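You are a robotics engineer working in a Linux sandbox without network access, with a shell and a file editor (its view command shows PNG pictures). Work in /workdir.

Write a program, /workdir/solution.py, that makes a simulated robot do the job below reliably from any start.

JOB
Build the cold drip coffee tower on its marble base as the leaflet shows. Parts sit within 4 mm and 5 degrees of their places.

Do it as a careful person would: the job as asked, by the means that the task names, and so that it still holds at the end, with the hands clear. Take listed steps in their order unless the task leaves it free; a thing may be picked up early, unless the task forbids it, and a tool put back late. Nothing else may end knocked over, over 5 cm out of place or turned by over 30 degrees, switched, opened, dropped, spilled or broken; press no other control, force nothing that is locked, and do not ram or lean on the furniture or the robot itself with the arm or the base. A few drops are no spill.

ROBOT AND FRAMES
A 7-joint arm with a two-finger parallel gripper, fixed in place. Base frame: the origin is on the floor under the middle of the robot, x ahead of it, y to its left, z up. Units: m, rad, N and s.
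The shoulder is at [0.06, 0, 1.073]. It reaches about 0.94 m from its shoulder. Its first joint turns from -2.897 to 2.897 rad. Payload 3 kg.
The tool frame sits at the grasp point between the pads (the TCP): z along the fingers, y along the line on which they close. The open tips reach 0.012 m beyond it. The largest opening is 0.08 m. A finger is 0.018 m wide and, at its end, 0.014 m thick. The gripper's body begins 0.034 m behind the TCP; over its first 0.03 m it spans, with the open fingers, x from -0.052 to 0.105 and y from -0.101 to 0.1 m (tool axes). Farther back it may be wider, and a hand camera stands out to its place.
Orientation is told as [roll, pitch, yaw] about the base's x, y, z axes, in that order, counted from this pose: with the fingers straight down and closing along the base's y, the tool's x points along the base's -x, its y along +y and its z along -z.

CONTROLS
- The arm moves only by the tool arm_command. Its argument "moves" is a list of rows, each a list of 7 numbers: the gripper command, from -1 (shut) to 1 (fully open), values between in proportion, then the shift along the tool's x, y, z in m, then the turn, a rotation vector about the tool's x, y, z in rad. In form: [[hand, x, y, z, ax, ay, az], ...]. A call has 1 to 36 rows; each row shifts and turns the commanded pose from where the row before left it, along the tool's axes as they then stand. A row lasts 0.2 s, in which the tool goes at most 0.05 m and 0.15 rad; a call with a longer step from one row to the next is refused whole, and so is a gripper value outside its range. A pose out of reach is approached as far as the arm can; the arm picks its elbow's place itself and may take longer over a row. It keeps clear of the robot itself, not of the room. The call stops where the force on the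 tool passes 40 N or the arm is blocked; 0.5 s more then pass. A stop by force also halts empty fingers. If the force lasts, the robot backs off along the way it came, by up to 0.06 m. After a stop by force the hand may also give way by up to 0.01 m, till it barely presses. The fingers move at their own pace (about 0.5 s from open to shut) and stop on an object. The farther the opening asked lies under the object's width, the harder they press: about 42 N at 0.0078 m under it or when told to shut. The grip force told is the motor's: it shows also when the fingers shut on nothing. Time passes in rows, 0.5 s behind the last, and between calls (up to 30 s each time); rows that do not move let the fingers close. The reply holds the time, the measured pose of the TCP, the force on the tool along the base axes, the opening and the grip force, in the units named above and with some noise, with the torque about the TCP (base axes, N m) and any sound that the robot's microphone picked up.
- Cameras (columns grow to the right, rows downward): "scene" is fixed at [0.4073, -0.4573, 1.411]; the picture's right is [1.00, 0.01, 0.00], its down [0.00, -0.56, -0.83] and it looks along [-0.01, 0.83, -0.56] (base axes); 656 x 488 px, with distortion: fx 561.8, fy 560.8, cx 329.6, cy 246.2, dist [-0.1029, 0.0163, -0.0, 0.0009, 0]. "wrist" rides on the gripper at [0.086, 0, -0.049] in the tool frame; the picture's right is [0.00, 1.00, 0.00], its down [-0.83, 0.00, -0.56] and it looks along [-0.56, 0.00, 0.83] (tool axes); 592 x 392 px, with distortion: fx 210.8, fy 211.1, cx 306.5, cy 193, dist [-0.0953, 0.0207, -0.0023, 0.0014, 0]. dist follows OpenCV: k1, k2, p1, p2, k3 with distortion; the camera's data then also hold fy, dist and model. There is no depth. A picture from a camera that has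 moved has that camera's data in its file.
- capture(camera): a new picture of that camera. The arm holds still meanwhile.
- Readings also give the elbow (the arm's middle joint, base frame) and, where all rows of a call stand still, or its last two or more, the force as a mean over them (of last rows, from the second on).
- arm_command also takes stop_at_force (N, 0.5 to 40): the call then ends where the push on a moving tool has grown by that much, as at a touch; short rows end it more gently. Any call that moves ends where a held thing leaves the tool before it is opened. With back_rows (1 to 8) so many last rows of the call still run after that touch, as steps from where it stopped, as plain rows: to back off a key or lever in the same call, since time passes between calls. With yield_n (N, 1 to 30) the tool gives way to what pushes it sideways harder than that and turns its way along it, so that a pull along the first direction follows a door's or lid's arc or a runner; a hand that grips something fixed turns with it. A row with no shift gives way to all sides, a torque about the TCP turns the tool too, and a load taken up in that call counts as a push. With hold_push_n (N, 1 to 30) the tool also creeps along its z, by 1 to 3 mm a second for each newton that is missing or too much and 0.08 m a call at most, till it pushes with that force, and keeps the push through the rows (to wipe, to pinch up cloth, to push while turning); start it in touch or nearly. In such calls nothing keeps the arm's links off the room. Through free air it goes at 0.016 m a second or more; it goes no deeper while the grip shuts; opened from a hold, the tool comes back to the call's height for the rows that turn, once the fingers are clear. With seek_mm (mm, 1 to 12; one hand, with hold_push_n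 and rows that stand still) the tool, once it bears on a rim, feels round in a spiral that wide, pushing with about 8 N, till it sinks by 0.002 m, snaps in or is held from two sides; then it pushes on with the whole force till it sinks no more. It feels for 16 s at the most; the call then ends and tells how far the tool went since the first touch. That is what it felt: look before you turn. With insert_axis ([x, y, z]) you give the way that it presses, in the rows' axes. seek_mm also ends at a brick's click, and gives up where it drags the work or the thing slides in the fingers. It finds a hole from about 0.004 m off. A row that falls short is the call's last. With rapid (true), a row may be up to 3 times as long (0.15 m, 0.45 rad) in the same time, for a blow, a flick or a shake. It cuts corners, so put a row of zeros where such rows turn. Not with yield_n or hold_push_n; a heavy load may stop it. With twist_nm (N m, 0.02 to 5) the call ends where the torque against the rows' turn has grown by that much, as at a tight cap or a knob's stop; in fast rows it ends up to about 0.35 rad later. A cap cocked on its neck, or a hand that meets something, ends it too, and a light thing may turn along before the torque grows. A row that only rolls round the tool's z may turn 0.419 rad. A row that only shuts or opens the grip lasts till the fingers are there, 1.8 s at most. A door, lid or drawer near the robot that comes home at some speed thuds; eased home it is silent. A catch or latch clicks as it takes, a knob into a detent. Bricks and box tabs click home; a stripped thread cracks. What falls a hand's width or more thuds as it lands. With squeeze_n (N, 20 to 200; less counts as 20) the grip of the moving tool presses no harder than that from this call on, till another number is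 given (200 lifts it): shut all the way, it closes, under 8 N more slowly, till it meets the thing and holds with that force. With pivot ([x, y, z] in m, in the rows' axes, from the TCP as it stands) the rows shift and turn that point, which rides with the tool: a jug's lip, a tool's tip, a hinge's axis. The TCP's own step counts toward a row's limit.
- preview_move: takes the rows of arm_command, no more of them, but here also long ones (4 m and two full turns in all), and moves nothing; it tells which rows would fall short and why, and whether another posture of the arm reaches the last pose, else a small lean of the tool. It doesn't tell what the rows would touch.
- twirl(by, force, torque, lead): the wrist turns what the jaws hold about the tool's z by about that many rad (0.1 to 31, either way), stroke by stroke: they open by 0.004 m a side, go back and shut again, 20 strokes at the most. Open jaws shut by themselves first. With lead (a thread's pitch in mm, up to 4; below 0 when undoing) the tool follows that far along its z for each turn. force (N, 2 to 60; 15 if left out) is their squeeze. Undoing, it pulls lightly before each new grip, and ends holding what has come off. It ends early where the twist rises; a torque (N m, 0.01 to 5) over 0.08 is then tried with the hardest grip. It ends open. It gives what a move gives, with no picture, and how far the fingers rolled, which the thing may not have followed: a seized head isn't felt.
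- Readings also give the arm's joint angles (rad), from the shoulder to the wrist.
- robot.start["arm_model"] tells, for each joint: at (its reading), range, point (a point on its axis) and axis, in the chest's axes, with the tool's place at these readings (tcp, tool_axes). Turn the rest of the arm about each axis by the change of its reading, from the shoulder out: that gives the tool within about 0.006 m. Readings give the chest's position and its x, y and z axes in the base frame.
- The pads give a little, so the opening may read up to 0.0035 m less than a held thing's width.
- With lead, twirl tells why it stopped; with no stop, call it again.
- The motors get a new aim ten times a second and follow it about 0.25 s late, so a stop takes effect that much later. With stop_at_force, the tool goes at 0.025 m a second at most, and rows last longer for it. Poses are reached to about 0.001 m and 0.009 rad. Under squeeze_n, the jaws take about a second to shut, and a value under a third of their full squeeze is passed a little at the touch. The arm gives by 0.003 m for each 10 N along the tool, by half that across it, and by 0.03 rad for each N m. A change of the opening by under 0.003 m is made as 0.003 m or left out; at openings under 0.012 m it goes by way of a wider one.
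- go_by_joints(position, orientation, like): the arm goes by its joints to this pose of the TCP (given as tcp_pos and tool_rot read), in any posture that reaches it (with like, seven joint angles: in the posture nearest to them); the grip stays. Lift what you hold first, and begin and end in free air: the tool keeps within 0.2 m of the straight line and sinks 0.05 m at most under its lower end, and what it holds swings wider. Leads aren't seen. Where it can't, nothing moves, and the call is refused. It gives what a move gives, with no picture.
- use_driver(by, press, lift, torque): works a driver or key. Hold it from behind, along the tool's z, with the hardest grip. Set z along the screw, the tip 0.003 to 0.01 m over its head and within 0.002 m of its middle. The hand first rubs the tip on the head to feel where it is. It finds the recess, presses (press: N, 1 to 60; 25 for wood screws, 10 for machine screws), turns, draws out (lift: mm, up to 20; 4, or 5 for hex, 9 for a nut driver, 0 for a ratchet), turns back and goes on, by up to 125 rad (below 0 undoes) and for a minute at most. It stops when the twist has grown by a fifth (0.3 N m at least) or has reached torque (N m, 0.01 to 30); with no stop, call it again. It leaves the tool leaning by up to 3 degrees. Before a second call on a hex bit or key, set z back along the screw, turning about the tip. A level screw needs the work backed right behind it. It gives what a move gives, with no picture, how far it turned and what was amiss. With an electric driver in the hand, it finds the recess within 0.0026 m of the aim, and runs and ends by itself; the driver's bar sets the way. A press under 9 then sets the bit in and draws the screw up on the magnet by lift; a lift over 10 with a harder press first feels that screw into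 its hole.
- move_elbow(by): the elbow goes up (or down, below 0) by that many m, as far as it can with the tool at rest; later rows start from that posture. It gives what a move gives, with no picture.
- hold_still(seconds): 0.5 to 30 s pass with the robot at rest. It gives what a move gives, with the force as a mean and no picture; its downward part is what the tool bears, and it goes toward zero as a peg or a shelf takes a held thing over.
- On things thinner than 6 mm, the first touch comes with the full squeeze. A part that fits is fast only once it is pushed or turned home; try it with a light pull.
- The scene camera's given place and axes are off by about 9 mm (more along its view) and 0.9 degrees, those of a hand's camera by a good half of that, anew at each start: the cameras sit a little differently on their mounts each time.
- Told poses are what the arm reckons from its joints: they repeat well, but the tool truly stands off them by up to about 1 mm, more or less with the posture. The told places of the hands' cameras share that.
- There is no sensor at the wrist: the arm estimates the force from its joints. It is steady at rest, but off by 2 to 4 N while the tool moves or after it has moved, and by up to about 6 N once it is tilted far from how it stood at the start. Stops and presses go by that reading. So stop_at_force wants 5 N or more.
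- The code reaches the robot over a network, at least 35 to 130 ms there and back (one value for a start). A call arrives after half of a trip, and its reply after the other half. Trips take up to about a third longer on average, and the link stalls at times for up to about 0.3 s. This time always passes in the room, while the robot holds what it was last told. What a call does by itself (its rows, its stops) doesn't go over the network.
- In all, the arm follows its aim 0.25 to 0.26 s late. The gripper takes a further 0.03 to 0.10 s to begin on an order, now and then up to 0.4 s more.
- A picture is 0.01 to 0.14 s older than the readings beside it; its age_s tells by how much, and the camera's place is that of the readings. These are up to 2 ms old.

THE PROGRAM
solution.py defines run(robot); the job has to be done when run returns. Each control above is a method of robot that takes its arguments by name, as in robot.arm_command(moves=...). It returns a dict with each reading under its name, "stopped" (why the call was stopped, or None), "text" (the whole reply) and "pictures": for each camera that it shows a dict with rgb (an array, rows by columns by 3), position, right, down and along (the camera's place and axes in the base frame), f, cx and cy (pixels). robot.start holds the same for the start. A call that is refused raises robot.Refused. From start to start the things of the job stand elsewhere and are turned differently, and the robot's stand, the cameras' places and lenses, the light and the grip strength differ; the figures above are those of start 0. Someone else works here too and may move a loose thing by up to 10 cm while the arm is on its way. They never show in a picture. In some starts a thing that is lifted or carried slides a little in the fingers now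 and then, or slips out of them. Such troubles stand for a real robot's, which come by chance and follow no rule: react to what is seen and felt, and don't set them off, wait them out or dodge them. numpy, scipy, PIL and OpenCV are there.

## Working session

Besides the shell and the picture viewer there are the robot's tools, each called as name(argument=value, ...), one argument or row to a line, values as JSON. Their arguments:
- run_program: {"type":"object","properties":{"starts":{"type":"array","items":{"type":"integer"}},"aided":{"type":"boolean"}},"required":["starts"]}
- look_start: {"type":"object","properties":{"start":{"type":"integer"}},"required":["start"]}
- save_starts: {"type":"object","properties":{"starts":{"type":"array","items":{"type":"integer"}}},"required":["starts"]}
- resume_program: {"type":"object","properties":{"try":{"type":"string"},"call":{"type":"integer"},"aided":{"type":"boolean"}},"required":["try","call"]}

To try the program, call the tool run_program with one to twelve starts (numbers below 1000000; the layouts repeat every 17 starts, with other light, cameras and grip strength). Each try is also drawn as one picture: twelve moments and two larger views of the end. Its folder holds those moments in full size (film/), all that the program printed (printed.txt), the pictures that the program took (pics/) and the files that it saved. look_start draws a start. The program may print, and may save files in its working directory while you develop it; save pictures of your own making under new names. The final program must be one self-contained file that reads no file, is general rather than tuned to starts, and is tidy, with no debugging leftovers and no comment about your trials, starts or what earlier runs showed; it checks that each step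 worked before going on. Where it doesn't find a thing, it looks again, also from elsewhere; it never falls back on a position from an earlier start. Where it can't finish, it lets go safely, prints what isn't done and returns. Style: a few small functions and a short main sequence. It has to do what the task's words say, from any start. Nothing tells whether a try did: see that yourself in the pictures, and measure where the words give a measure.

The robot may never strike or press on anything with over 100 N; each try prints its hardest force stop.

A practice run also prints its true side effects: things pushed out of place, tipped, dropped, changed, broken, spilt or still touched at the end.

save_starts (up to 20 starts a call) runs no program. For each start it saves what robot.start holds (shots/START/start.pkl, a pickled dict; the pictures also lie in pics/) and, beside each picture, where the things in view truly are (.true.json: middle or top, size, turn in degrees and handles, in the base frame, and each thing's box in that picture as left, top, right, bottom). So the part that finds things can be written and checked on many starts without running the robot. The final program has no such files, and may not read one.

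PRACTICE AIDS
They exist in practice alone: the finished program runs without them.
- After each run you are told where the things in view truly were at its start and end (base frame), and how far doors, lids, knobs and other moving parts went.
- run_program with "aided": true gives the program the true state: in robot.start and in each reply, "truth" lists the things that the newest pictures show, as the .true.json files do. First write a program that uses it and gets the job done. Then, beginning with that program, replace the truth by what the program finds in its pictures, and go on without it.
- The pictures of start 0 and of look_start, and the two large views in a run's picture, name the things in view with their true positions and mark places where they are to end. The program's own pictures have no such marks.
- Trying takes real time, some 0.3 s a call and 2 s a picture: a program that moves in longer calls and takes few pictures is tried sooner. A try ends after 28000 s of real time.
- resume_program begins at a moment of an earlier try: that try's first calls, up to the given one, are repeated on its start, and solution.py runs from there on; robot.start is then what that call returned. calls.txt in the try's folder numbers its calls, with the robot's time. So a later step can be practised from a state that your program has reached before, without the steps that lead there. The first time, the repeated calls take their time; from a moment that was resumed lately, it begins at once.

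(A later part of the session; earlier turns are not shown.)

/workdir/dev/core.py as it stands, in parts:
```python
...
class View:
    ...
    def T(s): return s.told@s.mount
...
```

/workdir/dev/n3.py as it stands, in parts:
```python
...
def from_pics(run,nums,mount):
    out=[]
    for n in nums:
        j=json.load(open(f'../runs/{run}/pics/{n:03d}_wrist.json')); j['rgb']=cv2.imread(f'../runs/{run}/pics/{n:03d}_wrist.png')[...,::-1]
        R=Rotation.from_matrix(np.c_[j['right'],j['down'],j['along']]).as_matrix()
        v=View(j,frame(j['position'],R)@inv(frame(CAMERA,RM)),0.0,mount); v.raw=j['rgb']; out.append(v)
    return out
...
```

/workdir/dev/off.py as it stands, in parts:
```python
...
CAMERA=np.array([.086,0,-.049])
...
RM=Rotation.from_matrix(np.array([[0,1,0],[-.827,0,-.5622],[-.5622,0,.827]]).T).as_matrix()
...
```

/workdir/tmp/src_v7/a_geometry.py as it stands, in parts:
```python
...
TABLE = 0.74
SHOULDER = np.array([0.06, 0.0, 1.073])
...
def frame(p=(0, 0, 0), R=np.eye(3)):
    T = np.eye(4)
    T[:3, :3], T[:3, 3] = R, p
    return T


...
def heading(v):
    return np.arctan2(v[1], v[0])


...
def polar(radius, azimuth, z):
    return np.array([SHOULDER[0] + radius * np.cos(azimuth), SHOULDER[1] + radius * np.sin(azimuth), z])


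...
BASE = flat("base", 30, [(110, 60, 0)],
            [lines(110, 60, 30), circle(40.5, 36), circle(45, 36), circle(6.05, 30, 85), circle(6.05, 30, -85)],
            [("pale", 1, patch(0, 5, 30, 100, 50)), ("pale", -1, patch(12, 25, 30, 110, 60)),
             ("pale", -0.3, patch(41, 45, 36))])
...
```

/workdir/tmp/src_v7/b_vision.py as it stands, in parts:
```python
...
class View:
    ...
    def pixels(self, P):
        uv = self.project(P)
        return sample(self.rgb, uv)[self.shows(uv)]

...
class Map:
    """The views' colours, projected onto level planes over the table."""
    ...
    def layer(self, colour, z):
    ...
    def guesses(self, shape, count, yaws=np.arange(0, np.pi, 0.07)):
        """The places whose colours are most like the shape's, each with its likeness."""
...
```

run_program(
  starts=[185,186,187,188,189,190,191,192,193,194],
)

```text
start 185: the program ran to its end; ended at 923 s after 705 calls; force stops 0; side effects: none; picture: runs/037_start185/film.png
truly, at the start (base frame, m): marble tower base middle [0.276, 0.561, 0.758], turned 35.0 degrees; walnut post middle [0.557, 0.436, 0.81], turned -43.0 degrees; walnut post middle [0.594, 0.403, 0.81], turned -43.0 degrees; walnut post middle [0.631, 0.369, 0.81], turned -43.0 degrees; walnut post middle [0.668, 0.335, 0.81], turned -43.0 degrees; walnut ring shelf middle [0.516, 0.276, 0.746], turned -42.0 degrees; brass finial middle [0.472, 0.545, 0.766], turned 22.0 degrees; walnut ring shelf middle [0.345, 0.28, 0.746], turned 140.0 degrees; brass finial middle [0.455, 0.463, 0.766], turned -125.0 degrees; small glass carafe middle [0.207, 0.716, 0.781], turned -46.0 degrees; glass grounds cup middle [0.134, 0.632, 0.776], turned 140.0 degrees; steel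 filter disc middle [0.078, 0.554, 0.768], turned 172.0 degrees; white drip dish middle [0.014, 0.616, 0.749], turned -137.0 degrees; glass water bowl middle [0.149, 0.812, 0.782], turned -44.0 degrees; red valve needle middle [0.613, 0.312, 0.775], turned -43.0 degrees; walnut tower lid middle [-0.012, 0.759, 0.756], turned 126.0 degrees
truly, at the end (base frame, m): marble tower base middle [0.276, 0.561, 0.758], turned 35.0 degrees; walnut post middle [0.346, 0.61, 0.812], turned 48.0 degrees; walnut post middle [0.206, 0.513, 0.812], turned 2.0 degrees; walnut post middle [0.346, 0.61, 0.934], turned 18.0 degrees; walnut post middle [0.206, 0.513, 0.934], turned 3.0 degrees; walnut ring shelf middle [0.276, 0.561, 1.008], turned 35.0 degrees; brass finial middle [0.206, 0.513, 1.014], turned 53.0 degrees; walnut ring shelf middle [0.276, 0.561, 0.886], turned -145.0 degrees; brass finial middle [0.346, 0.609, 1.014], turned -111.0 degrees; small glass carafe middle [0.276, 0.561, 0.811], turned -62.0 degrees; glass grounds cup middle [0.276, 0.56, 0.894], turned 125.0 degrees; steel filter disc middle [0.275, 0.56, 0.89], turned 144.0 degrees; white drip dish middle [0.276, 0.56, 0.932], turned -167.0 degrees; glass water bowl middle [0.277, 0.561, 1.034], turned -75.0 degrees; red valve needle middle [0.277, 0.561, 1.031], turned 2.0 degrees; walnut tower lid middle [0.277, 0.56, 1.086], turned 95.0 degrees

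start 186: the program ran to its end; ended at 1012 s after 718 calls; force stops 0; side effects: none; picture: runs/037_start186/film.png
truly, at the start (base frame, m): marble tower base middle [0.606, 0.141, 0.758], turned 95.0 degrees; walnut post middle [0.661, -0.054, 0.81], turned -90.0 degrees; walnut post middle [0.661, -0.104, 0.81], turned -90.0 degrees; walnut post middle [0.661, -0.154, 0.81], turned -90.0 degrees; walnut post middle [0.661, -0.204, 0.81], turned -90.0 degrees; walnut ring shelf middle [0.524, -0.144, 0.746], turned -89.0 degrees; brass finial middle [0.452, 0.131, 0.766], turned -45.0 degrees; walnut ring shelf middle [0.413, -0.096, 0.746], turned -87.0 degrees; brass finial middle [0.581, -0.339, 0.766], turned -18.0 degrees; small glass carafe middle [0.501, 0.335, 0.781], turned 164.0 degrees; glass grounds cup middle [0.372, 0.244, 0.776], turned 112.0 degrees; steel filter disc middle [0.442, 0.06, 0.768], turned -132.0 degrees; white drip dish middle [0.379, 0.499, 0.749], turned 2.0 degrees; glass water bowl middle [0.613, 0.444, 0.782], turned -178.0 degrees; red valve needle middle [0.607, -0.179, 0.775], turned -90.0 degrees; walnut tower lid middle [0.494, 0.505, 0.756], turned -99.0 degrees
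truly, at the end (base frame, m): marble tower base middle [0.606, 0.141, 0.758], turned 95.0 degrees; walnut post middle [0.614, 0.056, 0.934], turned -71.0 degrees; walnut post middle [0.599, 0.226, 0.934], turned -102.0 degrees; walnut post middle [0.614, 0.056, 0.812], turned -105.0 degrees; walnut post middle [0.599, 0.226, 0.812], turned -89.0 degrees; walnut ring shelf middle [0.606, 0.141, 1.008], turned -85.0 degrees; brass finial middle [0.614, 0.056, 1.014], turned -59.0 degrees; walnut ring shelf middle [0.606, 0.141, 0.886], turned -85.0 degrees; brass finial middle [0.599, 0.225, 1.014], turned 27.0 degrees; small glass carafe middle [0.607, 0.141, 0.811], turned 135.0 degrees; glass grounds cup middle [0.605, 0.14, 0.894], turned 83.0 degrees; steel filter disc middle [0.606, 0.14, 0.89], turned -134.0 degrees; white drip dish middle [0.605, 0.14, 0.932], turned -28.0 degrees; glass water bowl middle [0.606, 0.14, 1.034], turned 153.0 degrees; red valve needle middle [0.606, 0.14, 1.031], turned -59.0 degrees; walnut tower lid middle [0.606, 0.14, 1.086], turned -128.0 degrees

start 187: the program ran to its end; ended at 970 s after 740 calls; force stops 0; side effects: none; picture: runs/037_start187/film.png
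truly, at the start (base frame, m): marble tower base middle [0.429, 0.436, 0.758], turned 84.0 degrees; walnut post middle [0.692, 0.449, 0.81], turned -44.0 degrees; walnut post middle [0.728, 0.414, 0.81], turned -44.0 degrees; walnut post middle [0.764, 0.38, 0.81], turned -44.0 degrees; walnut post middle [0.8, 0.345, 0.81], turned -44.0 degrees; walnut ring shelf middle [0.711, 0.231, 0.746], turned -44.0 degrees; brass finial middle [0.497, 0.609, 0.766], turned -15.0 degrees; walnut ring shelf middle [0.583, 0.196, 0.746], turned -44.0 degrees; brass finial middle [0.583, 0.343, 0.766], turned 32.0 degrees; small glass carafe middle [0.329, 0.614, 0.781], turned 41.0 degrees; glass grounds cup middle [0.582, 0.562, 0.776], turned -130.0 degrees; steel filter disc middle [0.126, 0.609, 0.768], turned 71.0 degrees; white drip dish middle [0.22, 0.523, 0.749], turned 168.0 degrees; glass water bowl middle [0.423, 0.693, 0.782], turned -37.0 degrees; red valve needle middle [0.745, 0.324, 0.775], turned -44.0 degrees; walnut tower lid middle [0.224, 0.674, 0.756], turned -40.0 degrees
truly, at the end (base frame, m): marble tower base middle [0.429, 0.436, 0.758], turned 84.0 degrees; walnut post middle [0.439, 0.52, 0.812], turned 1.0 degrees; walnut post middle [0.42, 0.352, 0.812], turned 1.0 degrees; walnut post middle [0.439, 0.521, 0.934], turned 54.0 degrees; walnut post middle [0.42, 0.352, 0.934], turned -29.0 degrees; walnut ring shelf middle [0.43, 0.436, 1.008], turned 84.0 degrees; brass finial middle [0.439, 0.521, 1.014], turned -1.0 degrees; walnut ring shelf middle [0.43, 0.436, 0.886], turned 84.0 degrees; brass finial middle [0.42, 0.352, 1.014], turned 77.0 degrees; small glass carafe middle [0.43, 0.436, 0.811], turned 27.0 degrees; glass grounds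 cup middle [0.429, 0.437, 0.894], turned -126.0 degrees; steel filter disc middle [0.429, 0.438, 0.89], turned 45.0 degrees; white drip dish middle [0.429, 0.438, 0.932], turned 120.0 degrees; glass water bowl middle [0.43, 0.436, 1.034], turned -52.0 degrees; walnut tower lid middle [0.43, 0.436, 1.086], turned -69.0 degrees

start 188: the program ran to its end; ended at 993 s after 734 calls; force stops 0; side effects: none; picture: runs/037_start188/film.png
truly, at the start (base frame, m): marble tower base middle [0.284, 0.522, 0.758], turned -42.0 degrees; walnut post middle [0.576, 0.439, 0.81], turned -45.0 degrees; walnut post middle [0.612, 0.403, 0.81], turned -45.0 degrees; walnut post middle [0.647, 0.368, 0.81], turned -45.0 degrees; walnut post middle [0.683, 0.333, 0.81], turned -45.0 degrees; walnut ring shelf middle [0.534, 0.256, 0.746], turned -43.0 degrees; brass finial middle [0.495, 0.457, 0.766], turned -10.0 degrees; walnut ring shelf middle [0.423, 0.22, 0.746], turned -41.0 degrees; brass finial middle [0.701, 0.212, 0.766], turned 51.0 degrees; small glass carafe middle [0.319, 0.675, 0.781], turned 134.0 degrees; glass grounds cup middle [0.169, 0.437, 0.776], turned 72.0 degrees; steel filter disc middle [0.278, 0.36, 0.768], turned -178.0 degrees; white drip dish middle [0.032, 0.595, 0.749], turned -34.0 degrees; glass water bowl middle [0.155, 0.646, 0.782], turned 135.0 degrees; red valve needle middle [0.627, 0.312, 0.775], turned -45.0 degrees; walnut tower lid middle [0.078, 0.745, 0.756], turned 117.0 degrees
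truly, at the end (base frame, m): marble tower base middle [0.284, 0.522, 0.758], turned -42.0 degrees; walnut post middle [0.22, 0.579, 0.812], turned 61.0 degrees; walnut post middle [0.348, 0.466, 0.812], turned 44.0 degrees; walnut post middle [0.22, 0.579, 0.934], turned 30.0 degrees; walnut post middle [0.348, 0.466, 0.934], turned -14.0 degrees; walnut ring shelf middle [0.284, 0.522, 1.008], turned -41.0 degrees; brass finial middle [0.348, 0.466, 1.014], turned -56.0 degrees; walnut ring shelf middle [0.284, 0.522, 0.886], turned -41.0 degrees; brass finial middle [0.22, 0.579, 1.014], turned 112.0 degrees; small glass carafe middle [0.284, 0.521, 0.811], turned 135.0 degrees; glass grounds cup middle [0.284, 0.522, 0.894], turned 57.0 degrees; steel filter disc middle [0.285, 0.522, 0.89], turned -163.0 degrees; white drip dish middle [0.284, 0.522, 0.932], turned -35.0 degrees; glass water bowl middle [0.284, 0.522, 1.034], turned 116.0 degrees; walnut tower lid middle [0.284, 0.522, 1.086], turned 101.0 degrees

start 189: the program ran to its end; ended at 184 s after 143 calls; force stops 0; side effects: none; picture: runs/037_start189/film.png
truly, at the start (base frame, m): marble tower base middle [0.563, 0.122, 0.758], turned -94.0 degrees; walnut post middle [0.657, -0.055, 0.81], turned -90.0 degrees; walnut post middle [0.657, -0.105, 0.81], turned -90.0 degrees; walnut post middle [0.657, -0.155, 0.81], turned -90.0 degrees; walnut post middle [0.657, -0.205, 0.81], turned -90.0 degrees; walnut ring shelf middle [0.513, -0.177, 0.746], turned -89.0 degrees; brass finial middle [0.457, 0.176, 0.766], turned -62.0 degrees; walnut ring shelf middle [0.408, -0.104, 0.746], turned -85.0 degrees; brass finial middle [0.603, -0.105, 0.768], turned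 -90.0 degrees; small glass carafe middle [0.577, 0.354, 0.781], turned 77.0 degrees; glass grounds cup middle [0.378, 0.116, 0.776], turned -145.0 degrees; steel filter disc middle [0.413, 0.291, 0.768], turned -94.0 degrees; white drip dish middle [0.383, 0.439, 0.749], turned 166.0 degrees; glass water bowl middle [0.617, 0.529, 0.782], turned -146.0 degrees; red valve needle middle [0.603, -0.18, 0.775], turned -90.0 degrees; walnut tower lid middle [0.442, 0.558, 0.756], turned -81.0 degrees
truly, at the end (base frame, m): marble tower base middle [0.563, 0.122, 0.758], turned -94.0 degrees; walnut post middle [0.657, -0.055, 0.81], turned -90.0 degrees; walnut post middle [0.657, -0.105, 0.81], turned -90.0 degrees; walnut post middle [0.657, -0.155, 0.81], turned -90.0 degrees; walnut post middle [0.657, -0.205, 0.81], turned -90.0 degrees; walnut ring shelf middle [0.513, -0.177, 0.746], turned -89.0 degrees; brass finial middle [0.457, 0.176, 0.766], turned -62.0 degrees; walnut ring shelf middle [0.408, -0.104, 0.746], turned -85.0 degrees; brass finial middle [0.603, -0.105, 0.768], turned -90.0 degrees; small glass carafe middle [0.577, 0.354, 0.781], turned 77.0 degrees; glass grounds cup middle [0.378, 0.116, 0.776], turned -145.0 degrees; steel filter disc middle [0.413, 0.291, 0.768], turned -94.0 degrees; white drip dish middle [0.383, 0.439, 0.749], turned 166.0 degrees; glass water bowl middle [0.617, 0.529, 0.782], turned -146.0 degrees; red valve needle middle [0.603, -0.18, 0.775], turned -90.0 degrees; walnut tower lid middle [0.442, 0.558, 0.756], turned -81.0 degrees
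Not done, because the base was not found: carafe, post, post, shelf, cup, filter, dish, post, post, shelf, finial, finial, bowl, needle, lid

start 190: the program ran to its end; ended at 1041 s after 755 calls; force stops 0; side effects: none; picture: runs/037_start190/film.png
truly, at the start (base frame, m): marble tower base middle [0.345, 0.451, 0.758], turned -64.0 degrees; walnut post middle [0.539, 0.39, 0.81], turned -45.0 degrees; walnut post middle [0.574, 0.355, 0.81], turned -45.0 degrees; walnut post middle [0.61, 0.32, 0.81], turned -45.0 degrees; walnut post middle [0.645, 0.284, 0.81], turned -45.0 degrees; walnut ring shelf middle [0.529, 0.197, 0.746], turned -41.0 degrees; brass finial middle [0.683, 0.222, 0.766], turned 112.0 degrees; walnut ring shelf middle [0.379, 0.183, 0.746], turned -41.0 degrees; brass finial middle [0.27, 0.272, 0.766], turned -61.0 degrees; small glass carafe middle [0.238, 0.63, 0.781], turned -180.0 degrees; glass grounds cup middle [0.181, 0.388, 0.776], turned 179.0 degrees; steel filter disc middle [-0.002, 0.537, 0.768], turned 91.0 degrees; white drip dish middle [0.113, 0.511, 0.749], turned 66.0 degrees; glass water bowl middle [0.122, 0.762, 0.782], turned -57.0 degrees; red valve needle middle [0.589, 0.264, 0.775], turned -45.0 degrees; walnut tower lid middle [0.064, 0.643, 0.756], turned -45.0 degrees
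truly, at the end (base frame, m): marble tower base middle [0.345, 0.451, 0.758], turned -64.0 degrees; walnut post middle [0.383, 0.375, 0.934], turned -29.0 degrees; walnut post middle [0.307, 0.527, 0.934], turned -105.0 degrees; walnut post middle [0.383, 0.375, 0.812], turned -46.0 degrees; walnut post middle [0.307, 0.527, 0.812], turned 14.0 degrees; walnut ring shelf middle [0.344, 0.451, 1.008], turned -64.0 degrees; brass finial middle [0.307, 0.527, 1.014], turned 158.0 degrees; walnut ring shelf middle [0.345, 0.451, 0.886], turned -64.0 degrees; brass finial middle [0.383, 0.375, 1.014], turned -59.0 degrees; small glass carafe middle [0.345, 0.451, 0.811], turned 166.0 degrees; glass grounds cup middle [0.345, 0.452, 0.894], turned 162.0 degrees; steel filter disc middle [0.345, 0.452, 0.89], turned 59.0 degrees; white drip dish middle [0.345, 0.452, 0.932], turned 37.0 degrees; glass water bowl middle [0.345, 0.45, 1.034], turned -84.0 degrees; red valve needle middle [0.344, 0.45, 1.031], turned -15.0 degrees; walnut tower lid middle [0.345, 0.45, 1.086], turned -75.0 degrees

start 191: the program ran to its end; ended at 946 s after 727 calls; force stops 0; side effects: none; picture: runs/037_start191/film.png
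truly, at the start (base frame, m): marble tower base middle [0.441, 0.115, 0.758], turned 72.0 degrees; walnut post middle [0.666, -0.118, 0.81], turned -92.0 degrees; walnut post middle [0.664, -0.168, 0.81], turned -92.0 degrees; walnut post middle [0.662, -0.218, 0.81], turned -92.0 degrees; walnut post middle [0.66, -0.268, 0.81], turned -92.0 degrees; walnut ring shelf middle [0.513, -0.244, 0.746], turned -85.0 degrees; brass finial middle [0.639, 0.108, 0.766], turned -173.0 degrees; walnut ring shelf middle [0.397, -0.138, 0.746], turned -91.0 degrees; brass finial middle [0.699, 0.1, 0.766], turned -49.0 degrees; small glass carafe middle [0.616, 0.286, 0.781], turned -111.0 degrees; glass grounds cup middle [0.609, 0.003, 0.776], turned -26.0 degrees; steel filter disc middle [0.603, 0.178, 0.768], turned -148.0 degrees; white drip dish middle [0.45, 0.366, 0.749], turned -109.0 degrees; glass water bowl middle [0.598, 0.404, 0.782], turned -85.0 degrees; red valve needle middle [0.607, -0.241, 0.775], turned -92.0 degrees; walnut tower lid middle [0.461, 0.491, 0.756], turned -66.0 degrees
truly, at the end (base frame, m): marble tower base middle [0.441, 0.115, 0.758], turned 72.0 degrees; walnut post middle [0.415, 0.034, 0.934], turned -78.0 degrees; walnut post middle [0.468, 0.196, 0.934], turned -107.0 degrees; walnut post middle [0.416, 0.034, 0.812], turned -166.0 degrees; walnut post middle [0.468, 0.196, 0.812], turned -17.0 degrees; walnut ring shelf middle [0.441, 0.116, 1.008], turned -108.0 degrees; brass finial middle [0.468, 0.196, 1.014], turned -160.0 degrees; walnut ring shelf middle [0.441, 0.116, 0.886], turned -108.0 degrees; brass finial middle [0.415, 0.035, 1.014], turned -48.0 degrees; small glass carafe middle [0.441, 0.116, 0.811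], turned -121.0 degrees; glass grounds cup middle [0.441, 0.116, 0.894], turned -10.0 degrees; steel filter disc middle [0.441, 0.116, 0.89], turned -149.0 degrees; white drip dish middle [0.442, 0.116, 0.932], turned -141.0 degrees; glass water bowl middle [0.441, 0.115, 1.034], turned -99.0 degrees; red valve needle middle [0.441, 0.116, 1.031], turned -47.0 degrees; walnut tower lid middle [0.441, 0.115, 1.086], turned -126.0 degrees

start 192: the program ran to its end; ended at 993 s after 734 calls; force stops 0; side effects: none; picture: runs/037_start192/film.png
truly, at the start (base frame, m): marble tower base middle [0.608, 0.167, 0.758], turned -93.0 degrees; walnut post middle [0.707, -0.005, 0.81], turned -90.0 degrees; walnut post middle [0.707, -0.055, 0.81], turned -90.0 degrees; walnut post middle [0.707, -0.105, 0.81], turned -90.0 degrees; walnut post middle [0.707, -0.155, 0.81], turned -90.0 degrees; walnut ring shelf middle [0.56, -0.12, 0.746], turned -87.0 degrees; brass finial middle [0.452, 0.112, 0.766], turned -63.0 degrees; walnut ring shelf middle [0.443, -0.046, 0.746], turned -90.0 degrees; brass finial middle [0.779, 0.196, 0.766], turned -32.0 degrees; small glass carafe middle [0.587, 0.344, 0.781], turned -97.0 degrees; glass grounds cup middle [0.451, 0.387, 0.776], turned 19.0 degrees; steel filter disc middle [0.466, 0.179, 0.768], turned -169.0 degrees; white drip dish middle [0.472, 0.264, 0.749], turned 133.0 degrees; glass water bowl middle [0.598, 0.539, 0.782], turned -86.0 degrees; red valve needle middle [0.653, -0.13, 0.775], turned -90.0 degrees; walnut tower lid middle [0.45, 0.541, 0.756], turned -86.0 degrees
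truly, at the end (base frame, m): marble tower base middle [0.608, 0.167, 0.758], turned -93.0 degrees; walnut post middle [0.603, 0.082, 0.934], turned -89.0 degrees; walnut post middle [0.612, 0.252, 0.934], turned -135.0 degrees; walnut post middle [0.603, 0.082, 0.812], turned -91.0 degrees; walnut post middle [0.612, 0.252, 0.812], turned -150.0 degrees; walnut ring shelf middle [0.608, 0.167, 1.008], turned -93.0 degrees; brass finial middle [0.612, 0.252, 1.014], turned -61.0 degrees; walnut ring shelf middle [0.607, 0.167, 0.886], turned -93.0 degrees; brass finial middle [0.603, 0.082, 1.014], turned 73.0 degrees; small glass carafe middle [0.607, 0.168, 0.811], turned -111.0 degrees; glass grounds cup middle [0.606, 0.168, 0.894], turned -10.0 degrees; steel filter disc middle [0.607, 0.167, 0.89], turned -166.0 degrees; white drip dish middle [0.607, 0.168, 0.932], turned 117.0 degrees; glass water bowl middle [0.608, 0.167, 1.034], turned -120.0 degrees; walnut tower lid middle [0.608, 0.167, 1.086], turned -115.0 degrees

start 193: the program ran to its end; ended at 957 s after 727 calls; force stops 0; side effects: none; picture: runs/037_start193/film.png
truly, at the start (base frame, m): marble tower base middle [0.643, 0.193, 0.758], turned 89.0 degrees; walnut post middle [0.756, -0.037, 0.81], turned -87.0 degrees; walnut post middle [0.759, -0.087, 0.81], turned -87.0 degrees; walnut post middle [0.761, -0.137, 0.81], turned -87.0 degrees; walnut post middle [0.764, -0.187, 0.81], turned -87.0 degrees; walnut ring shelf middle [0.613, -0.126, 0.746], turned -92.0 degrees; brass finial middle [0.485, -0.187, 0.766], turned -105.0 degrees; walnut ring shelf middle [0.513, -0.03, 0.746], turned -92.0 degrees; brass finial middle [0.473, 0.11, 0.766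], turned 65.0 degrees; small glass carafe middle [0.698, 0.401, 0.781], turned -96.0 degrees; glass grounds cup middle [0.528, 0.425, 0.776], turned 128.0 degrees; steel filter disc middle [0.5, 0.283, 0.768], turned 19.0 degrees; white drip dish middle [0.499, 0.53, 0.749], turned -148.0 degrees; glass water bowl middle [0.735, 0.521, 0.782], turned -90.0 degrees; red valve needle middle [0.709, -0.165, 0.775], turned -87.0 degrees; walnut tower lid middle [0.609, 0.586, 0.756], turned 174.0 degrees
truly, at the end (base frame, m): marble tower base middle [0.643, 0.193, 0.758], turned 89.0 degrees; walnut post middle [0.644, 0.278, 0.812], turned 19.0 degrees; walnut post middle [0.642, 0.108, 0.812], turned -12.0 degrees; walnut post middle [0.645, 0.278, 0.934], turned 3.0 degrees; walnut post middle [0.642, 0.107, 0.934], turned -56.0 degrees; walnut ring shelf middle [0.643, 0.193, 0.886], turned -91.0 degrees; brass finial middle [0.642, 0.107, 1.014], turned -75.0 degrees; walnut ring shelf middle [0.643, 0.193, 1.008], turned -91.0 degrees; brass finial middle [0.645, 0.277, 1.014], turned 81.0 degrees; small glass carafe middle [0.644, 0.193, 0.811], turned -110.0 degrees; glass grounds cup middle [0.642, 0.193, 0.894], turned 98.0 degrees; steel filter disc middle [0.643, 0.193, 0.89], turned 19.0 degrees; white drip dish middle [0.642, 0.193, 0.932], turned -176.0 degrees; glass water bowl middle [0.643, 0.193, 1.034], turned -106.0 degrees; walnut tower lid middle [0.644, 0.193, 1.086], turned 144.0 degrees

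start 194: the program ran to its end; ended at 1029 s after 737 calls; force stops 0; side effects: none; picture: runs/037_start194/film.png
truly, at the start (base frame, m): marble tower base middle [0.247, 0.559, 0.758], turned -43.0 degrees; walnut post middle [0.484, 0.456, 0.81], turned -47.0 degrees; walnut post middle [0.518, 0.42, 0.81], turned -47.0 degrees; walnut post middle [0.553, 0.383, 0.81], turned -47.0 degrees; walnut post middle [0.587, 0.347, 0.81], turned -47.0 degrees; walnut ring shelf middle [0.481, 0.248, 0.746], turned -50.0 degrees; brass finial middle [0.343, 0.597, 0.766], turned -47.0 degrees; walnut ring shelf middle [0.306, 0.268, 0.746], turned -40.0 degrees; brass finial middle [0.311, 0.403, 0.766], turned 166.0 degrees; small glass carafe middle [0.146, 0.696, 0.781], turned -135.0 degrees; glass grounds cup middle [-0.076, 0.701, 0.776], turned 2.0 degrees; steel filter disc middle [0.006, 0.651, 0.768], turned 74.0 degrees; white drip dish middle [0.07, 0.554, 0.749], turned -140.0 degrees; glass water bowl middle [0.024, 0.828, 0.782], turned 152.0 degrees; red valve needle middle [0.53, 0.328, 0.775], turned -47.0 degrees; walnut tower lid middle [0.135, 0.407, 0.756], turned 171.0 degrees
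truly, at the end (base frame, m): marble tower base middle [0.247, 0.559, 0.758], turned -43.0 degrees; walnut post middle [0.31, 0.501, 0.934], turned -34.0 degrees; walnut post middle [0.185, 0.616, 0.934], turned -44.0 degrees; walnut post middle [0.31, 0.501, 0.812], turned -45.0 degrees; walnut post middle [0.185, 0.616, 0.812], turned -106.0 degrees; walnut ring shelf middle [0.247, 0.558, 1.008], turned -43.0 degrees; brass finial middle [0.185, 0.616, 1.014], turned -32.0 degrees; walnut ring shelf middle [0.247, 0.558, 0.886], turned -43.0 degrees; brass finial middle [0.31, 0.501, 1.014], turned 167.0 degrees; small glass carafe middle [0.247, 0.559, 0.811], turned -149.0 degrees; glass grounds cup middle [0.247, 0.557, 0.894], turned -28.0 degrees; steel filter disc middle [0.247, 0.558, 0.89], turned 59.0 degrees; white drip dish middle [0.247, 0.558, 0.932], turned -155.0 degrees; glass water bowl middle [0.247, 0.558, 1.034], turned 179.0 degrees; walnut tower lid middle [0.248, 0.558, 1.086], turned 157.0 degrees
```

View /workdir/runs/037_start189/film.png

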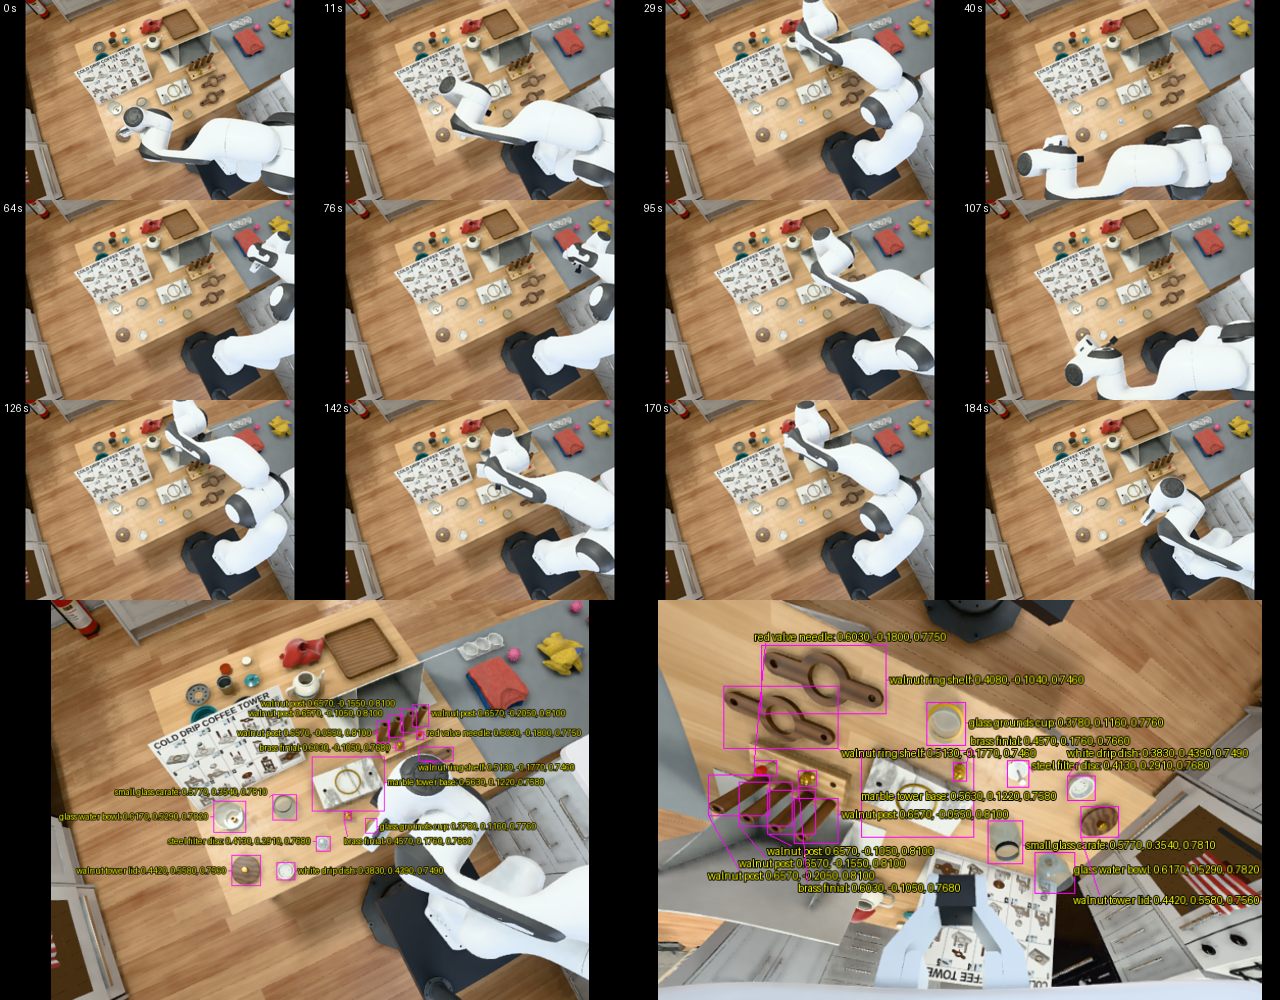

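```bash
cd /workdir && ls runs/037_start189/pics | head -100 | tr '\n' ' '; cat dev/n3.py; cat runs/037_start189/printed.txt
```

```text
000_scene.json 000_scene.png 000_wrist.json 000_wrist.png 005_wrist.json 005_wrist.png 010_wrist.json 010_wrist.png 014_wrist.json 014_wrist.png 019_wrist.json 019_wrist.png 024_wrist.json 024_wrist.png 029_wrist.json 029_wrist.png 033_wrist.json 033_wrist.png 038_wrist.json 038_wrist.png 043_wrist.json 043_wrist.png 050_wrist.json 050_wrist.png 056_wrist.json 056_wrist.png 062_wrist.json 062_wrist.png 066_wrist.json 066_wrist.png 072_wrist.json 072_wrist.png 078_wrist.json 078_wrist.png 083_wrist.json 083_wrist.png 088_wrist.json 088_wrist.png 093_wrist.json 093_wrist.png 098_wrist.json 098_wrist.png 102_wrist.json 102_wrist.png 107_wrist.json 107_wrist.png 112_wrist.json 112_wrist.png 116_wrist.json 116_wrist.png 121_wrist.json 121_wrist.png 127_wrist.json 127_wrist.png 132_wrist.json 132_wrist.png 136_wrist.json 136_wrist.png 141_wrist.json 141_wrist.png 145_wrist.json 145_wrist.png 150_wrist.json 150_wrist.png 154_wrist.json 154_wrist.png 159_wrist.json 159_wrist.png 163_wrist.json 163_wrist.png 169_wrist.json 169_wrist.png from off import *
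def from_pics(run,nums,mount):
    out=[]
    for n in nums:
        j=json.load(open(f'../runs/{run}/pics/{n:03d}_wrist.json')); j['rgb']=cv2.imread(f'../runs/{run}/pics/{n:03d}_wrist.png')[...,::-1]
        R=Rotation.from_matrix(np.c_[j['right'],j['down'],j['along']]).as_matrix()
        v=View(j,frame(j['position'],R)@inv(frame(CAMERA,RM)),0.0,mount); v.raw=j['rgb']; out.append(v)
    return out
def setup(run):
    nums=sorted(int(f.split('/')[-1][:-10]) for f in glob.glob(f'../runs/{run}/pics/*_wrist.png')); nums=[n for n in nums if n]
    mount=frame(CAMERA,RM); L=from_pics(run,nums[:15],mount); az=np.median([heading(v.tool[:3,3]-SHOULDER) for v in L[:9]])
    table=np.array([[polar(r,az+a,TABLE) for a in np.arange(-.6,.6,.02)] for r in np.arange(.42,.7,.01)])
    chart=lambda vs:Map(vs,polar(.6,az,0),.66,table); base=chart(L[:9]).guesses(BASE,1)[0][1]
    print('cal',refine([base],L,[],leeway(10,5,0,.1),[.005]*3+[.012]*3,(8,8,5,3,2,1,.7,.7)),base.T[:3,3]); return mount,chart,base
if __name__=='__main__':
    mount,chart,base=setup('032_start153')
    for nums in([631,635,639,643],[666,670,674,678],[691,695,699,703]):
        vs=from_pics('032_start153',nums,mount); c=chart(vs)
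        for tip in(0,np.pi):
            p=Part(FINIAL,resting(FINIAL,[.607,.409],0,tip)); print(round(tip),round(evidence([p],vs,[]),2),p.middle,end='; ')
        print([(p.middle,round(tilt(p.T),2)) for p in find(c,[FINIAL],[base],True)])
Not done, because the base was not found: carafe, post, post, shelf, cup, filter, dish, post, post, shelf, finial, finial, bowl, needle, lid
```

```bash
cd /workdir/dev && cat off.py | head -60; cat > p1.py <<'E'
from n3 import *
run='037_start189'
nums=sorted(int(f.split('/')[-1][:-10]) for f in glob.glob(f'../runs/{run}/pics/*_wrist.png')); nums=[n for n in nums if n]
mount=frame(CAMERA,RM); L=from_pics(run,nums,mount)
for n,v in zip(nums,L): print(n,np.round(v.tool[:3,3],2),end='; ')
az=np.median([heading(v.tool[:3,3]-SHOULDER) for v in L[:9]]); print('\naz',az)
table=np.array([[polar(r,az+a,TABLE) for a in np.arange(-.6,.6,.02)] for r in np.arange(.42,.7,.01)])
c=Map(L[:9],polar(.6,az,0),.66,table)
print('wood',np.median(np.vstack([v.pixels(table) for v in L[:9]]),0))
for l,p in c.guesses(BASE,5): print(round(l,3),p.T[:3,3],np.degrees(heading(p.T[:,0])))
ims=[np.clip(c.layer(k,0.03)*255,0,255).astype(np.uint8) for k in('pale','wood','dark')]
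top=np.hstack([cv2.cvtColor(i,cv2.COLOR_GRAY2BGR) for i in ims])
bot=np.hstack([cv2.resize(L[i].raw[...,::-1],(441,292)) for i in (1,2,6)])
cv2.imwrite('../tmp/p1.png',np.vstack([top,bot]))
E
OMP_NUM_THREADS=1 timeout 300 python3 p1.py
```

```text
import sys,pickle,glob,time,json
sys.path.insert(0,'/workdir/dev')
import numpy as np
from dbg import D
np.set_printoptions(precision=4,suppress=True,linewidth=200)
for f in sorted(glob.glob('/workdir/src/[a-z]_*.py')): exec(compile(open(f).read(),f,'exec'))
from data import survey_run,truth
from core import sheet
CAMERA=np.array([.086,0,-.049])
NAMES={'base':BASE,'post':POST,'shelf':SHELF,'finial':FINIAL,'carafe':CARAFE,'cup':CUP,'disc':FILTER,'dish':DISH,'bowl':BOWL,'needle':NEEDLE,'lid':LID,'block':RACK}
RM=Rotation.from_matrix(np.array([[0,1,0],[-.827,0,-.5622],[-.5622,0,.827]]).T).as_matrix()
def mkviews(shots,opening=None):
    mount=frame(CAMERA,RM); out=[]
    for t,r in shots:
        p=r['pictures']['wrist']; R=Rotation.from_matrix(np.c_[p['right'],p['down'],p['along']]).as_matrix()
        tool=frame(np.array(p['position'])+[0,0,.0017],R)@inv(frame(CAMERA,RM))
        w=r['state']['gripper_width'] if 'state' in r else (opening or 0.08)
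        v=View(p,tool,w,mount); v.raw=p['rgb']; v.tag=t; out.append(v)
    return out
def tparts(things): return [Part(NAMES[t['name'].split()[-1]],upright([*t['centre'][:2],t['foot_top_z'][0]],np.radians(t['yaw']))) for t in things if t['name'].split()[-1] in NAMES]
def true_parts(i): return tparts([t for L in truth(i%17).values() for t in L])
def overlay(part,view,scene=(),k=4,pad=15,gamma=1):
    T=part.pose(view.tool); E=part.shape.outline(into(T,view.camera[:3,3])); P=out_of(T,E[:,:3]); uv=view.project(P)
    ok=view.shows(uv)&~hidden(P,view,{part,*scene}); h,w=view.raw.shape[:2]
    lo=np.clip(uv.min(0)-pad,0,[w-20,h-20]).astype(int); hi=np.maximum((uv.max(0)+pad).astype(int),lo+20)
    im=cv2.resize(np.ascontiguousarray(view.raw[lo[1]:hi[1],lo[0]:hi[0],::-1]),None,fx=k,fy=k,interpolation=cv2.INTER_CUBIC)
    im=(255*(im/255.)**gamma).astype(np.uint8)
    for p in ((uv-lo+.5)*k-.5)[ok]: cv2.circle(im,(int(p[0]*16),int(p[1]*16)),16,(255,0,255),-1,cv2.LINE_AA,4)
    return im
def load_run(name,nmax=999):
    import os
    d=glob.glob(f'/workdir/runs/{name}')+glob.glob(f'/workdir/runs/{name}_*'); d=d[0]; C=pickle.load(open(d+'/calls.pkl','rb'))
    class R: start=C[0][2]
    job=Bench(R); arm=job.arm; job.dir=d
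    def views(n=999):
        V={}
        for i,(nm,k,r) in enumerate(C[1:],1):
            if nm=='capture' and 'wrist' in r['pictures']:
                if len(V)>=n: break
                v=View(r['pictures']['wrist'],arm.pose,arm.opening,arm.mount); v.raw=r['pictures']['wrist']['rgb']; v.truth=r.get('truth',[]); v.i=i; V[i]=v
            elif 'tcp_pos' in r: arm.read(r)
        return V
    if os.path.exists(d+'/mount.npy'): arm.mount[:]=np.load(d+'/mount.npy')
    else:
        L=list(views(15).values()); base=job.chart(L[:9]).guesses(BASE,1)[0][1]
        refine([base],L[:15],[],leeway(10,5,0,.1),[.005]*3+[.012]*3,(8,8,5,3,2,1,.7,.7)); np.save(d+'/mount.npy',arm.mount)
    return job,views(nmax),C
def near(view,shape,p=None):
    P=[q for q in tparts(view.truth) if q.shape is shape]
    return min(P,key=lambda q:norm(q.T[:3,3]+UP*shape.height/2-(view.tool[:3,3] if p is None else p)))
def episodes(name):
    """(shape, pick views, grip tool pose, held views, placed view) from the log"""
    job,V,C=load_run(name); d=job.dir; out=[]; byname={s.name:s for s in KIT}
    for l in open(d+'/log.txt'):
        w=l.split()
        if len(w)<2 or not w[0].isdigit(): continue
        i=int(w[0])
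        if w[1]=='STEP': out.append(dict(shape=byname[w[3]],seen=[],held=[],placed=[],grip=None,n=int(w[2])))
        elif w[1] in('seen','held','placed') and out and i in V and V[i] not in out[-1][w[1]]: out[-1][w[1]].append(V[i])
        elif w[1]=='width' and out: job.arm.read(C[i][2]); out[-1]['grip']=job.arm.pose; out[-1]['width']=job.arm.opening
5 [0.24 0.46 1.06]; 10 [0.44 0.31 1.06]; 14 [0.54 0.1  1.06]; 19 [ 0.53 -0.15  1.06]; 24 [ 0.7  -0.16  1.06]; 29 [0.72 0.06 1.06]; 33 [0.65 0.29 1.06]; 38 [0.52 0.47 1.06]; 43 [0.33 0.6  1.06]; 50 [ 0.47 -0.4   1.  ]; 56 [ 0.47 -0.4   0.92]; 62 [ 0.49 -0.43  0.93]; 66 [ 0.47 -0.4   0.92]; 72 [ 0.47 -0.4   0.92]; 78 [ 0.43 -0.36  0.93]; 83 [ 0.51 -0.19  1.06]; 88 [0.55 0.05 1.06]; 93 [0.46 0.28 1.06]; 98 [0.28 0.44 1.06]; 102 [0.39 0.57 1.06]; 107 [0.57 0.42 1.06]; 112 [0.68 0.23 1.06]; 116 [ 0.72 -0.    1.06]; 121 [ 0.68 -0.23  1.06]; 127 [ 0.54 -0.1   1.06]; 132 [0.53 0.14 1.06]; 136 [0.4  0.35 1.06]; 141 [0.19 0.47 1.06]; 145 [0.27 0.63 1.06]; 150 [0.47 0.52 1.06]; 154 [0.62 0.34 1.06]; 159 [0.71 0.13 1.06]; 163 [ 0.71 -0.1   1.06]; 169 [0.36 0.14 1.1 ]; 
az 0.4480807608102144
wood [254.7569 254.6863 225.8547]
0.137 [ 0.4658 -0.4001  0.74  ] 0.0
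0.125 [ 0.6788 -0.3911  0.74  ] 0.0
```

View /workdir/tmp/p1.png

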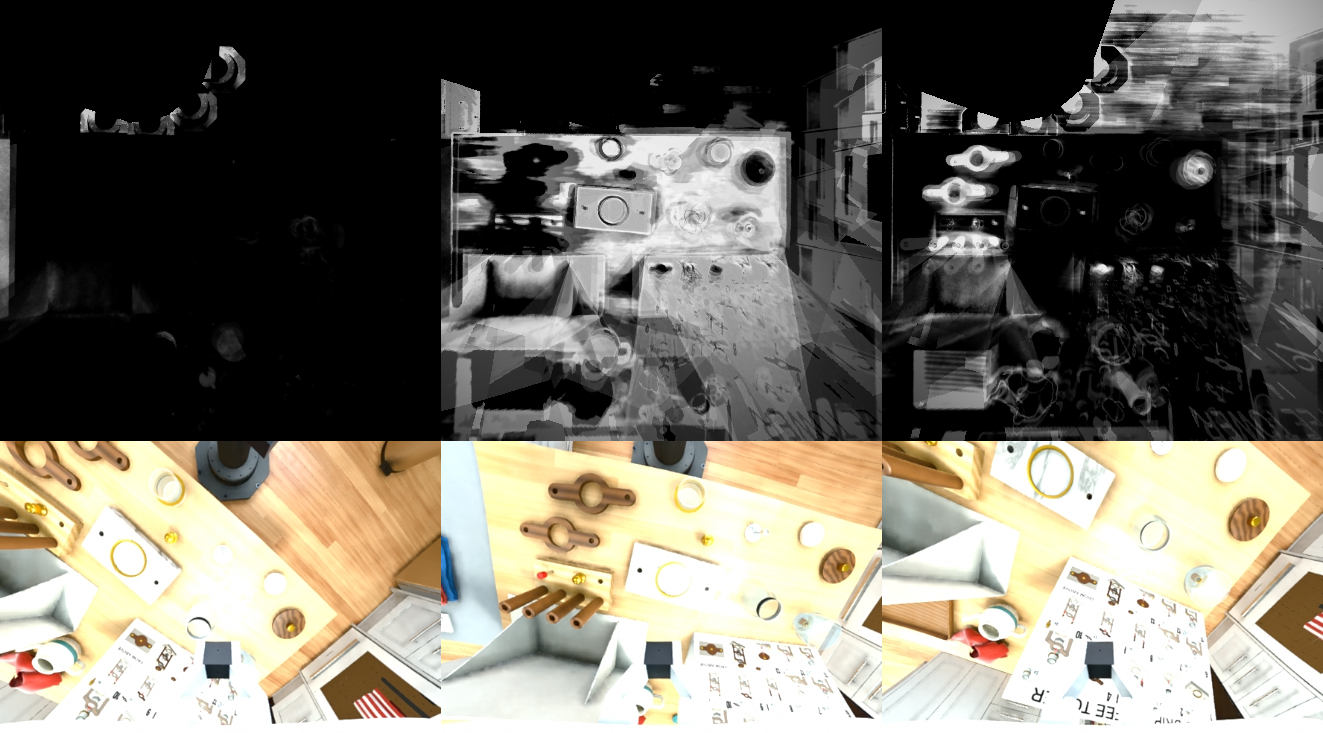

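```bash
cd /workdir && ls shots | tr '\n' ' '; ls runs | wc -l; ls dev | tr '\n' ' '; cat dev/n0.py; cat runs/037_start189/pics/014_wrist.json
```

```text
0 1 10 11 12 13 14 15 16 2 3 4 5 6 7 8 9 149
__pycache__ b1.py b2.py b3.py ba.py brief.sh build.py c1.py c2.py c3.py c4.py c5.py c6.py cal2.npy collect.py collect2.py core.py data.py dbg.py dropall.txt drops.json e1.py edit.py f0.py f1.py f10.py f2.py f3.py f4.py f5.py f6.py f7.py f8.py f9.py g1.py g2.py g3.py g4.py g5.py g6.py g7.py h1.py h2.py h3.py h4.py h5.py h6.py h7.py h8.py hand1.py k1.py lib.py lint.py m1.pkl m1.py m2.py mer.py mounts.pkl n0.py n1.py n2.py n3.py n4.py o1.py o2.py o3.py off.py p1.py p2.py p3.py q1.py q2.py r1.py r2.py r3.py r4.py r5.py s1.py s2.py s3.py s4.py show.sh t1.py t2.py t3.py v1.py verdict.py vis.py walls.pkl x1.py x2.py # extract light cases: run, from, to -> tmp/case_<tag>.pkl
from off import *
name,tag=sys.argv[1],sys.argv[2]; spans=[tuple(map(int,s.split('-'))) for s in sys.argv[3:]]
d=f'/workdir/runs/{name}'; C=pickle.load(open(d+'/calls.pkl','rb'))
class R: start=C[0][2]
job=Bench(R); arm=job.arm; first=[]; out={s:[] for s in spans}
for i,(nm,k,r) in enumerate(C[1:],1):
    if nm=='capture':
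        rec=(r['pictures']['wrist'],arm.pose,arm.opening,r.get('truth',[]),i)
        if len(first)<15: first.append(rec)
        for s in spans:
            if s[0]<=i<=s[1]: out[s].append(rec)
    elif 'tcp_pos' in r: arm.read(r)
del C
L=[View(p,t,o,arm.mount) for p,t,o,_,_ in first]; base=job.chart(L[:9]).guesses(BASE,1)[0][1]
refine([base],L[:15],[],leeway(10,5,0,.1),[.005]*3+[.012]*3,(8,8,5,3,2,1,.7,.7))
pickle.dump((arm.mount,job.azimuth,list(out.values())),open(f'../tmp/case_{tag}.pkl','wb')); print([len(v) for v in out.values()])
{"position": [0.4748, 0.0828, 1.1309], "right": [-0.1971, 0.9804, 0.0012], "down": [0.9366, 0.188, 0.2956], "along": [0.2896, 0.0593, -0.9553], "f": 210.8, "cx": 306.5, "cy": 193.0, "fy": 211.1, "dist": [-0.0953, 0.0207, -0.0023, 0.0014, 0], "model": "radial", "age_s": 0.038}
```

```bash
cd /workdir/dev && cat > p2.py <<'E'
from n3 import *
import os
rows=[]
for d in sorted(glob.glob('../runs/*_start*')):
    run=d.split('/')[-1]
    if int(run[:3])<14: continue
    nums=sorted(int(f.split('/')[-1][:-10]) for f in glob.glob(f'{d}/pics/*_wrist.png')); nums=[n for n in nums if n][:9]
    if len(nums)<9: continue
    L=from_pics(run,nums,frame(CAMERA,RM)); az=np.median([heading(v.tool[:3,3]-SHOULDER) for v in L])
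    table=np.array([[polar(r,az+a,TABLE) for a in np.arange(-.6,.6,.02)] for r in np.arange(.42,.7,.01)])
    px=np.vstack([v.pixels(table) for v in L]); 
    if len(px)<100: continue
    w=np.median(px,0); rows.append((w[1],run,w,(px[:,0]>252).mean(),(px[:,1]>252).mean()))
for r in sorted(rows,key=lambda r:-r[0])[:14]+sorted(rows,key=lambda r:r[0])[:6]: print(r[1],np.round(r[2]),round(r[3],2),round(r[4],2))
print(len(rows), np.percentile([r[0] for r in rows],[0,10,25,50,75,90,100]))
E
OMP_NUM_THREADS=1 timeout 550 python3 p2.py
```

```text
037_start189 [255. 255. 226.] 0.84 0.77
023_start114 [233. 204. 156.] 0.18 0.09
027_start129 [250. 202. 149.] 0.48 0.09
032_start151 [237. 201. 154.] 0.27 0.09
035_start166 [248. 201. 148.] 0.45 0.06
032_start150 [235. 200. 141.] 0.25 0.07
036_start175 [238. 198. 145.] 0.36 0.09
034_start160 [238. 198. 147.] 0.3 0.08
037_start185 [240. 196. 144.] 0.26 0.04
015_start14 [228. 195. 153.] 0.14 0.06
017_start41 [214. 193. 154.] 0.07 0.05
017_start44 [231. 193. 147.] 0.24 0.05
035_start167 [230. 192. 146.] 0.18 0.06
022_start101 [224. 191. 143.] 0.14 0.05
036_start184 [174. 146. 107.] 0.0 0.0
037_start192 [174. 152. 116.] 0.0 0.0
032_start152 [180. 155. 113.] 0.0 0.0
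032_start149 [182. 155. 120.] 0.0 0.0
026_start120 [179. 156. 122.] 0.0 0.0
025_start120 [180. 157. 122.] 0.0 0.0
117 [146.3163 160.5587 165.566  174.6769 180.5219 191.9461 254.6863]
```

save_starts(
  starts=[189,1000,1001,1002,1003,1004,1005,1006,1007,1008,1009,1010,1011,1012,1013,1014,1015,1016,1017,1018],
)

```text
shots/189: start.pkl, pics/000_scene.true.json, pics/000_wrist.true.json
shots/1000: start.pkl, pics/000_scene.true.json, pics/000_wrist.true.json
shots/1001: start.pkl, pics/000_scene.true.json, pics/000_wrist.true.json
shots/1002: start.pkl, pics/000_scene.true.json, pics/000_wrist.true.json
shots/1003: start.pkl, pics/000_scene.true.json, pics/000_wrist.true.json
shots/1004: start.pkl, pics/000_scene.true.json, pics/000_wrist.true.json
shots/1005: start.pkl, pics/000_scene.true.json, pics/000_wrist.true.json
shots/1006: start.pkl, pics/000_scene.true.json, pics/000_wrist.true.json
shots/1007: start.pkl, pics/000_scene.true.json, pics/000_wrist.true.json
shots/1008: start.pkl, pics/000_scene.true.json, pics/000_wrist.true.json
shots/1009: start.pkl, pics/000_scene.true.json, pics/000_wrist.true.json
shots/1010: start.pkl, pics/000_scene.true.json, pics/000_wrist.true.json
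shots/1011: start.pkl, pics/000_scene.true.json, pics/000_wrist.true.json
shots/1012: start.pkl, pics/000_scene.true.json, pics/000_wrist.true.json
shots/1013: start.pkl, pics/000_scene.true.json, pics/000_wrist.true.json
shots/1014: start.pkl, pics/000_scene.true.json, pics/000_wrist.true.json
shots/1015: start.pkl, pics/000_scene.true.json, pics/000_wrist.true.json
shots/1016: start.pkl, pics/000_scene.true.json, pics/000_wrist.true.json
shots/1017: start.pkl, pics/000_scene.true.json, pics/000_wrist.true.json
shots/1018: start.pkl, pics/000_scene.true.json, pics/000_wrist.true.json
```

```bash
cd /workdir/dev && cat > p3.py <<'E'
import cv2,glob,numpy as np
ims=[]
for r,ns in (('037_start189',(0,5,10,19,29,38,50,88,132)),('037_start185',(0,)),('034_start155',(0,)),('035_start166',(0,))):
    for n in ns:
        f=glob.glob(f'../runs/{r}/pics/{n:03d}_wrist.png')
        if f:
            im=cv2.resize(cv2.imread(f[0]),(296,196),interpolation=cv2.INTER_AREA); cv2.putText(im,f'{r[4:]} {n}',(4,16),0,.5,(255,0,255),1); ims.append(im)
ims.append(cv2.resize(cv2.imread('../runs/037_start189/pics/000_scene.png'),(296,196),interpolation=cv2.INTER_AREA))
while len(ims)%4: ims.append(ims[0]*0)
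cv2.imwrite('../tmp/p1.png',np.vstack([np.hstack(ims[i:i+4]) for i in range(0,len(ims),4)]))
E
python3 p3.py
```

```text
(no output)
```

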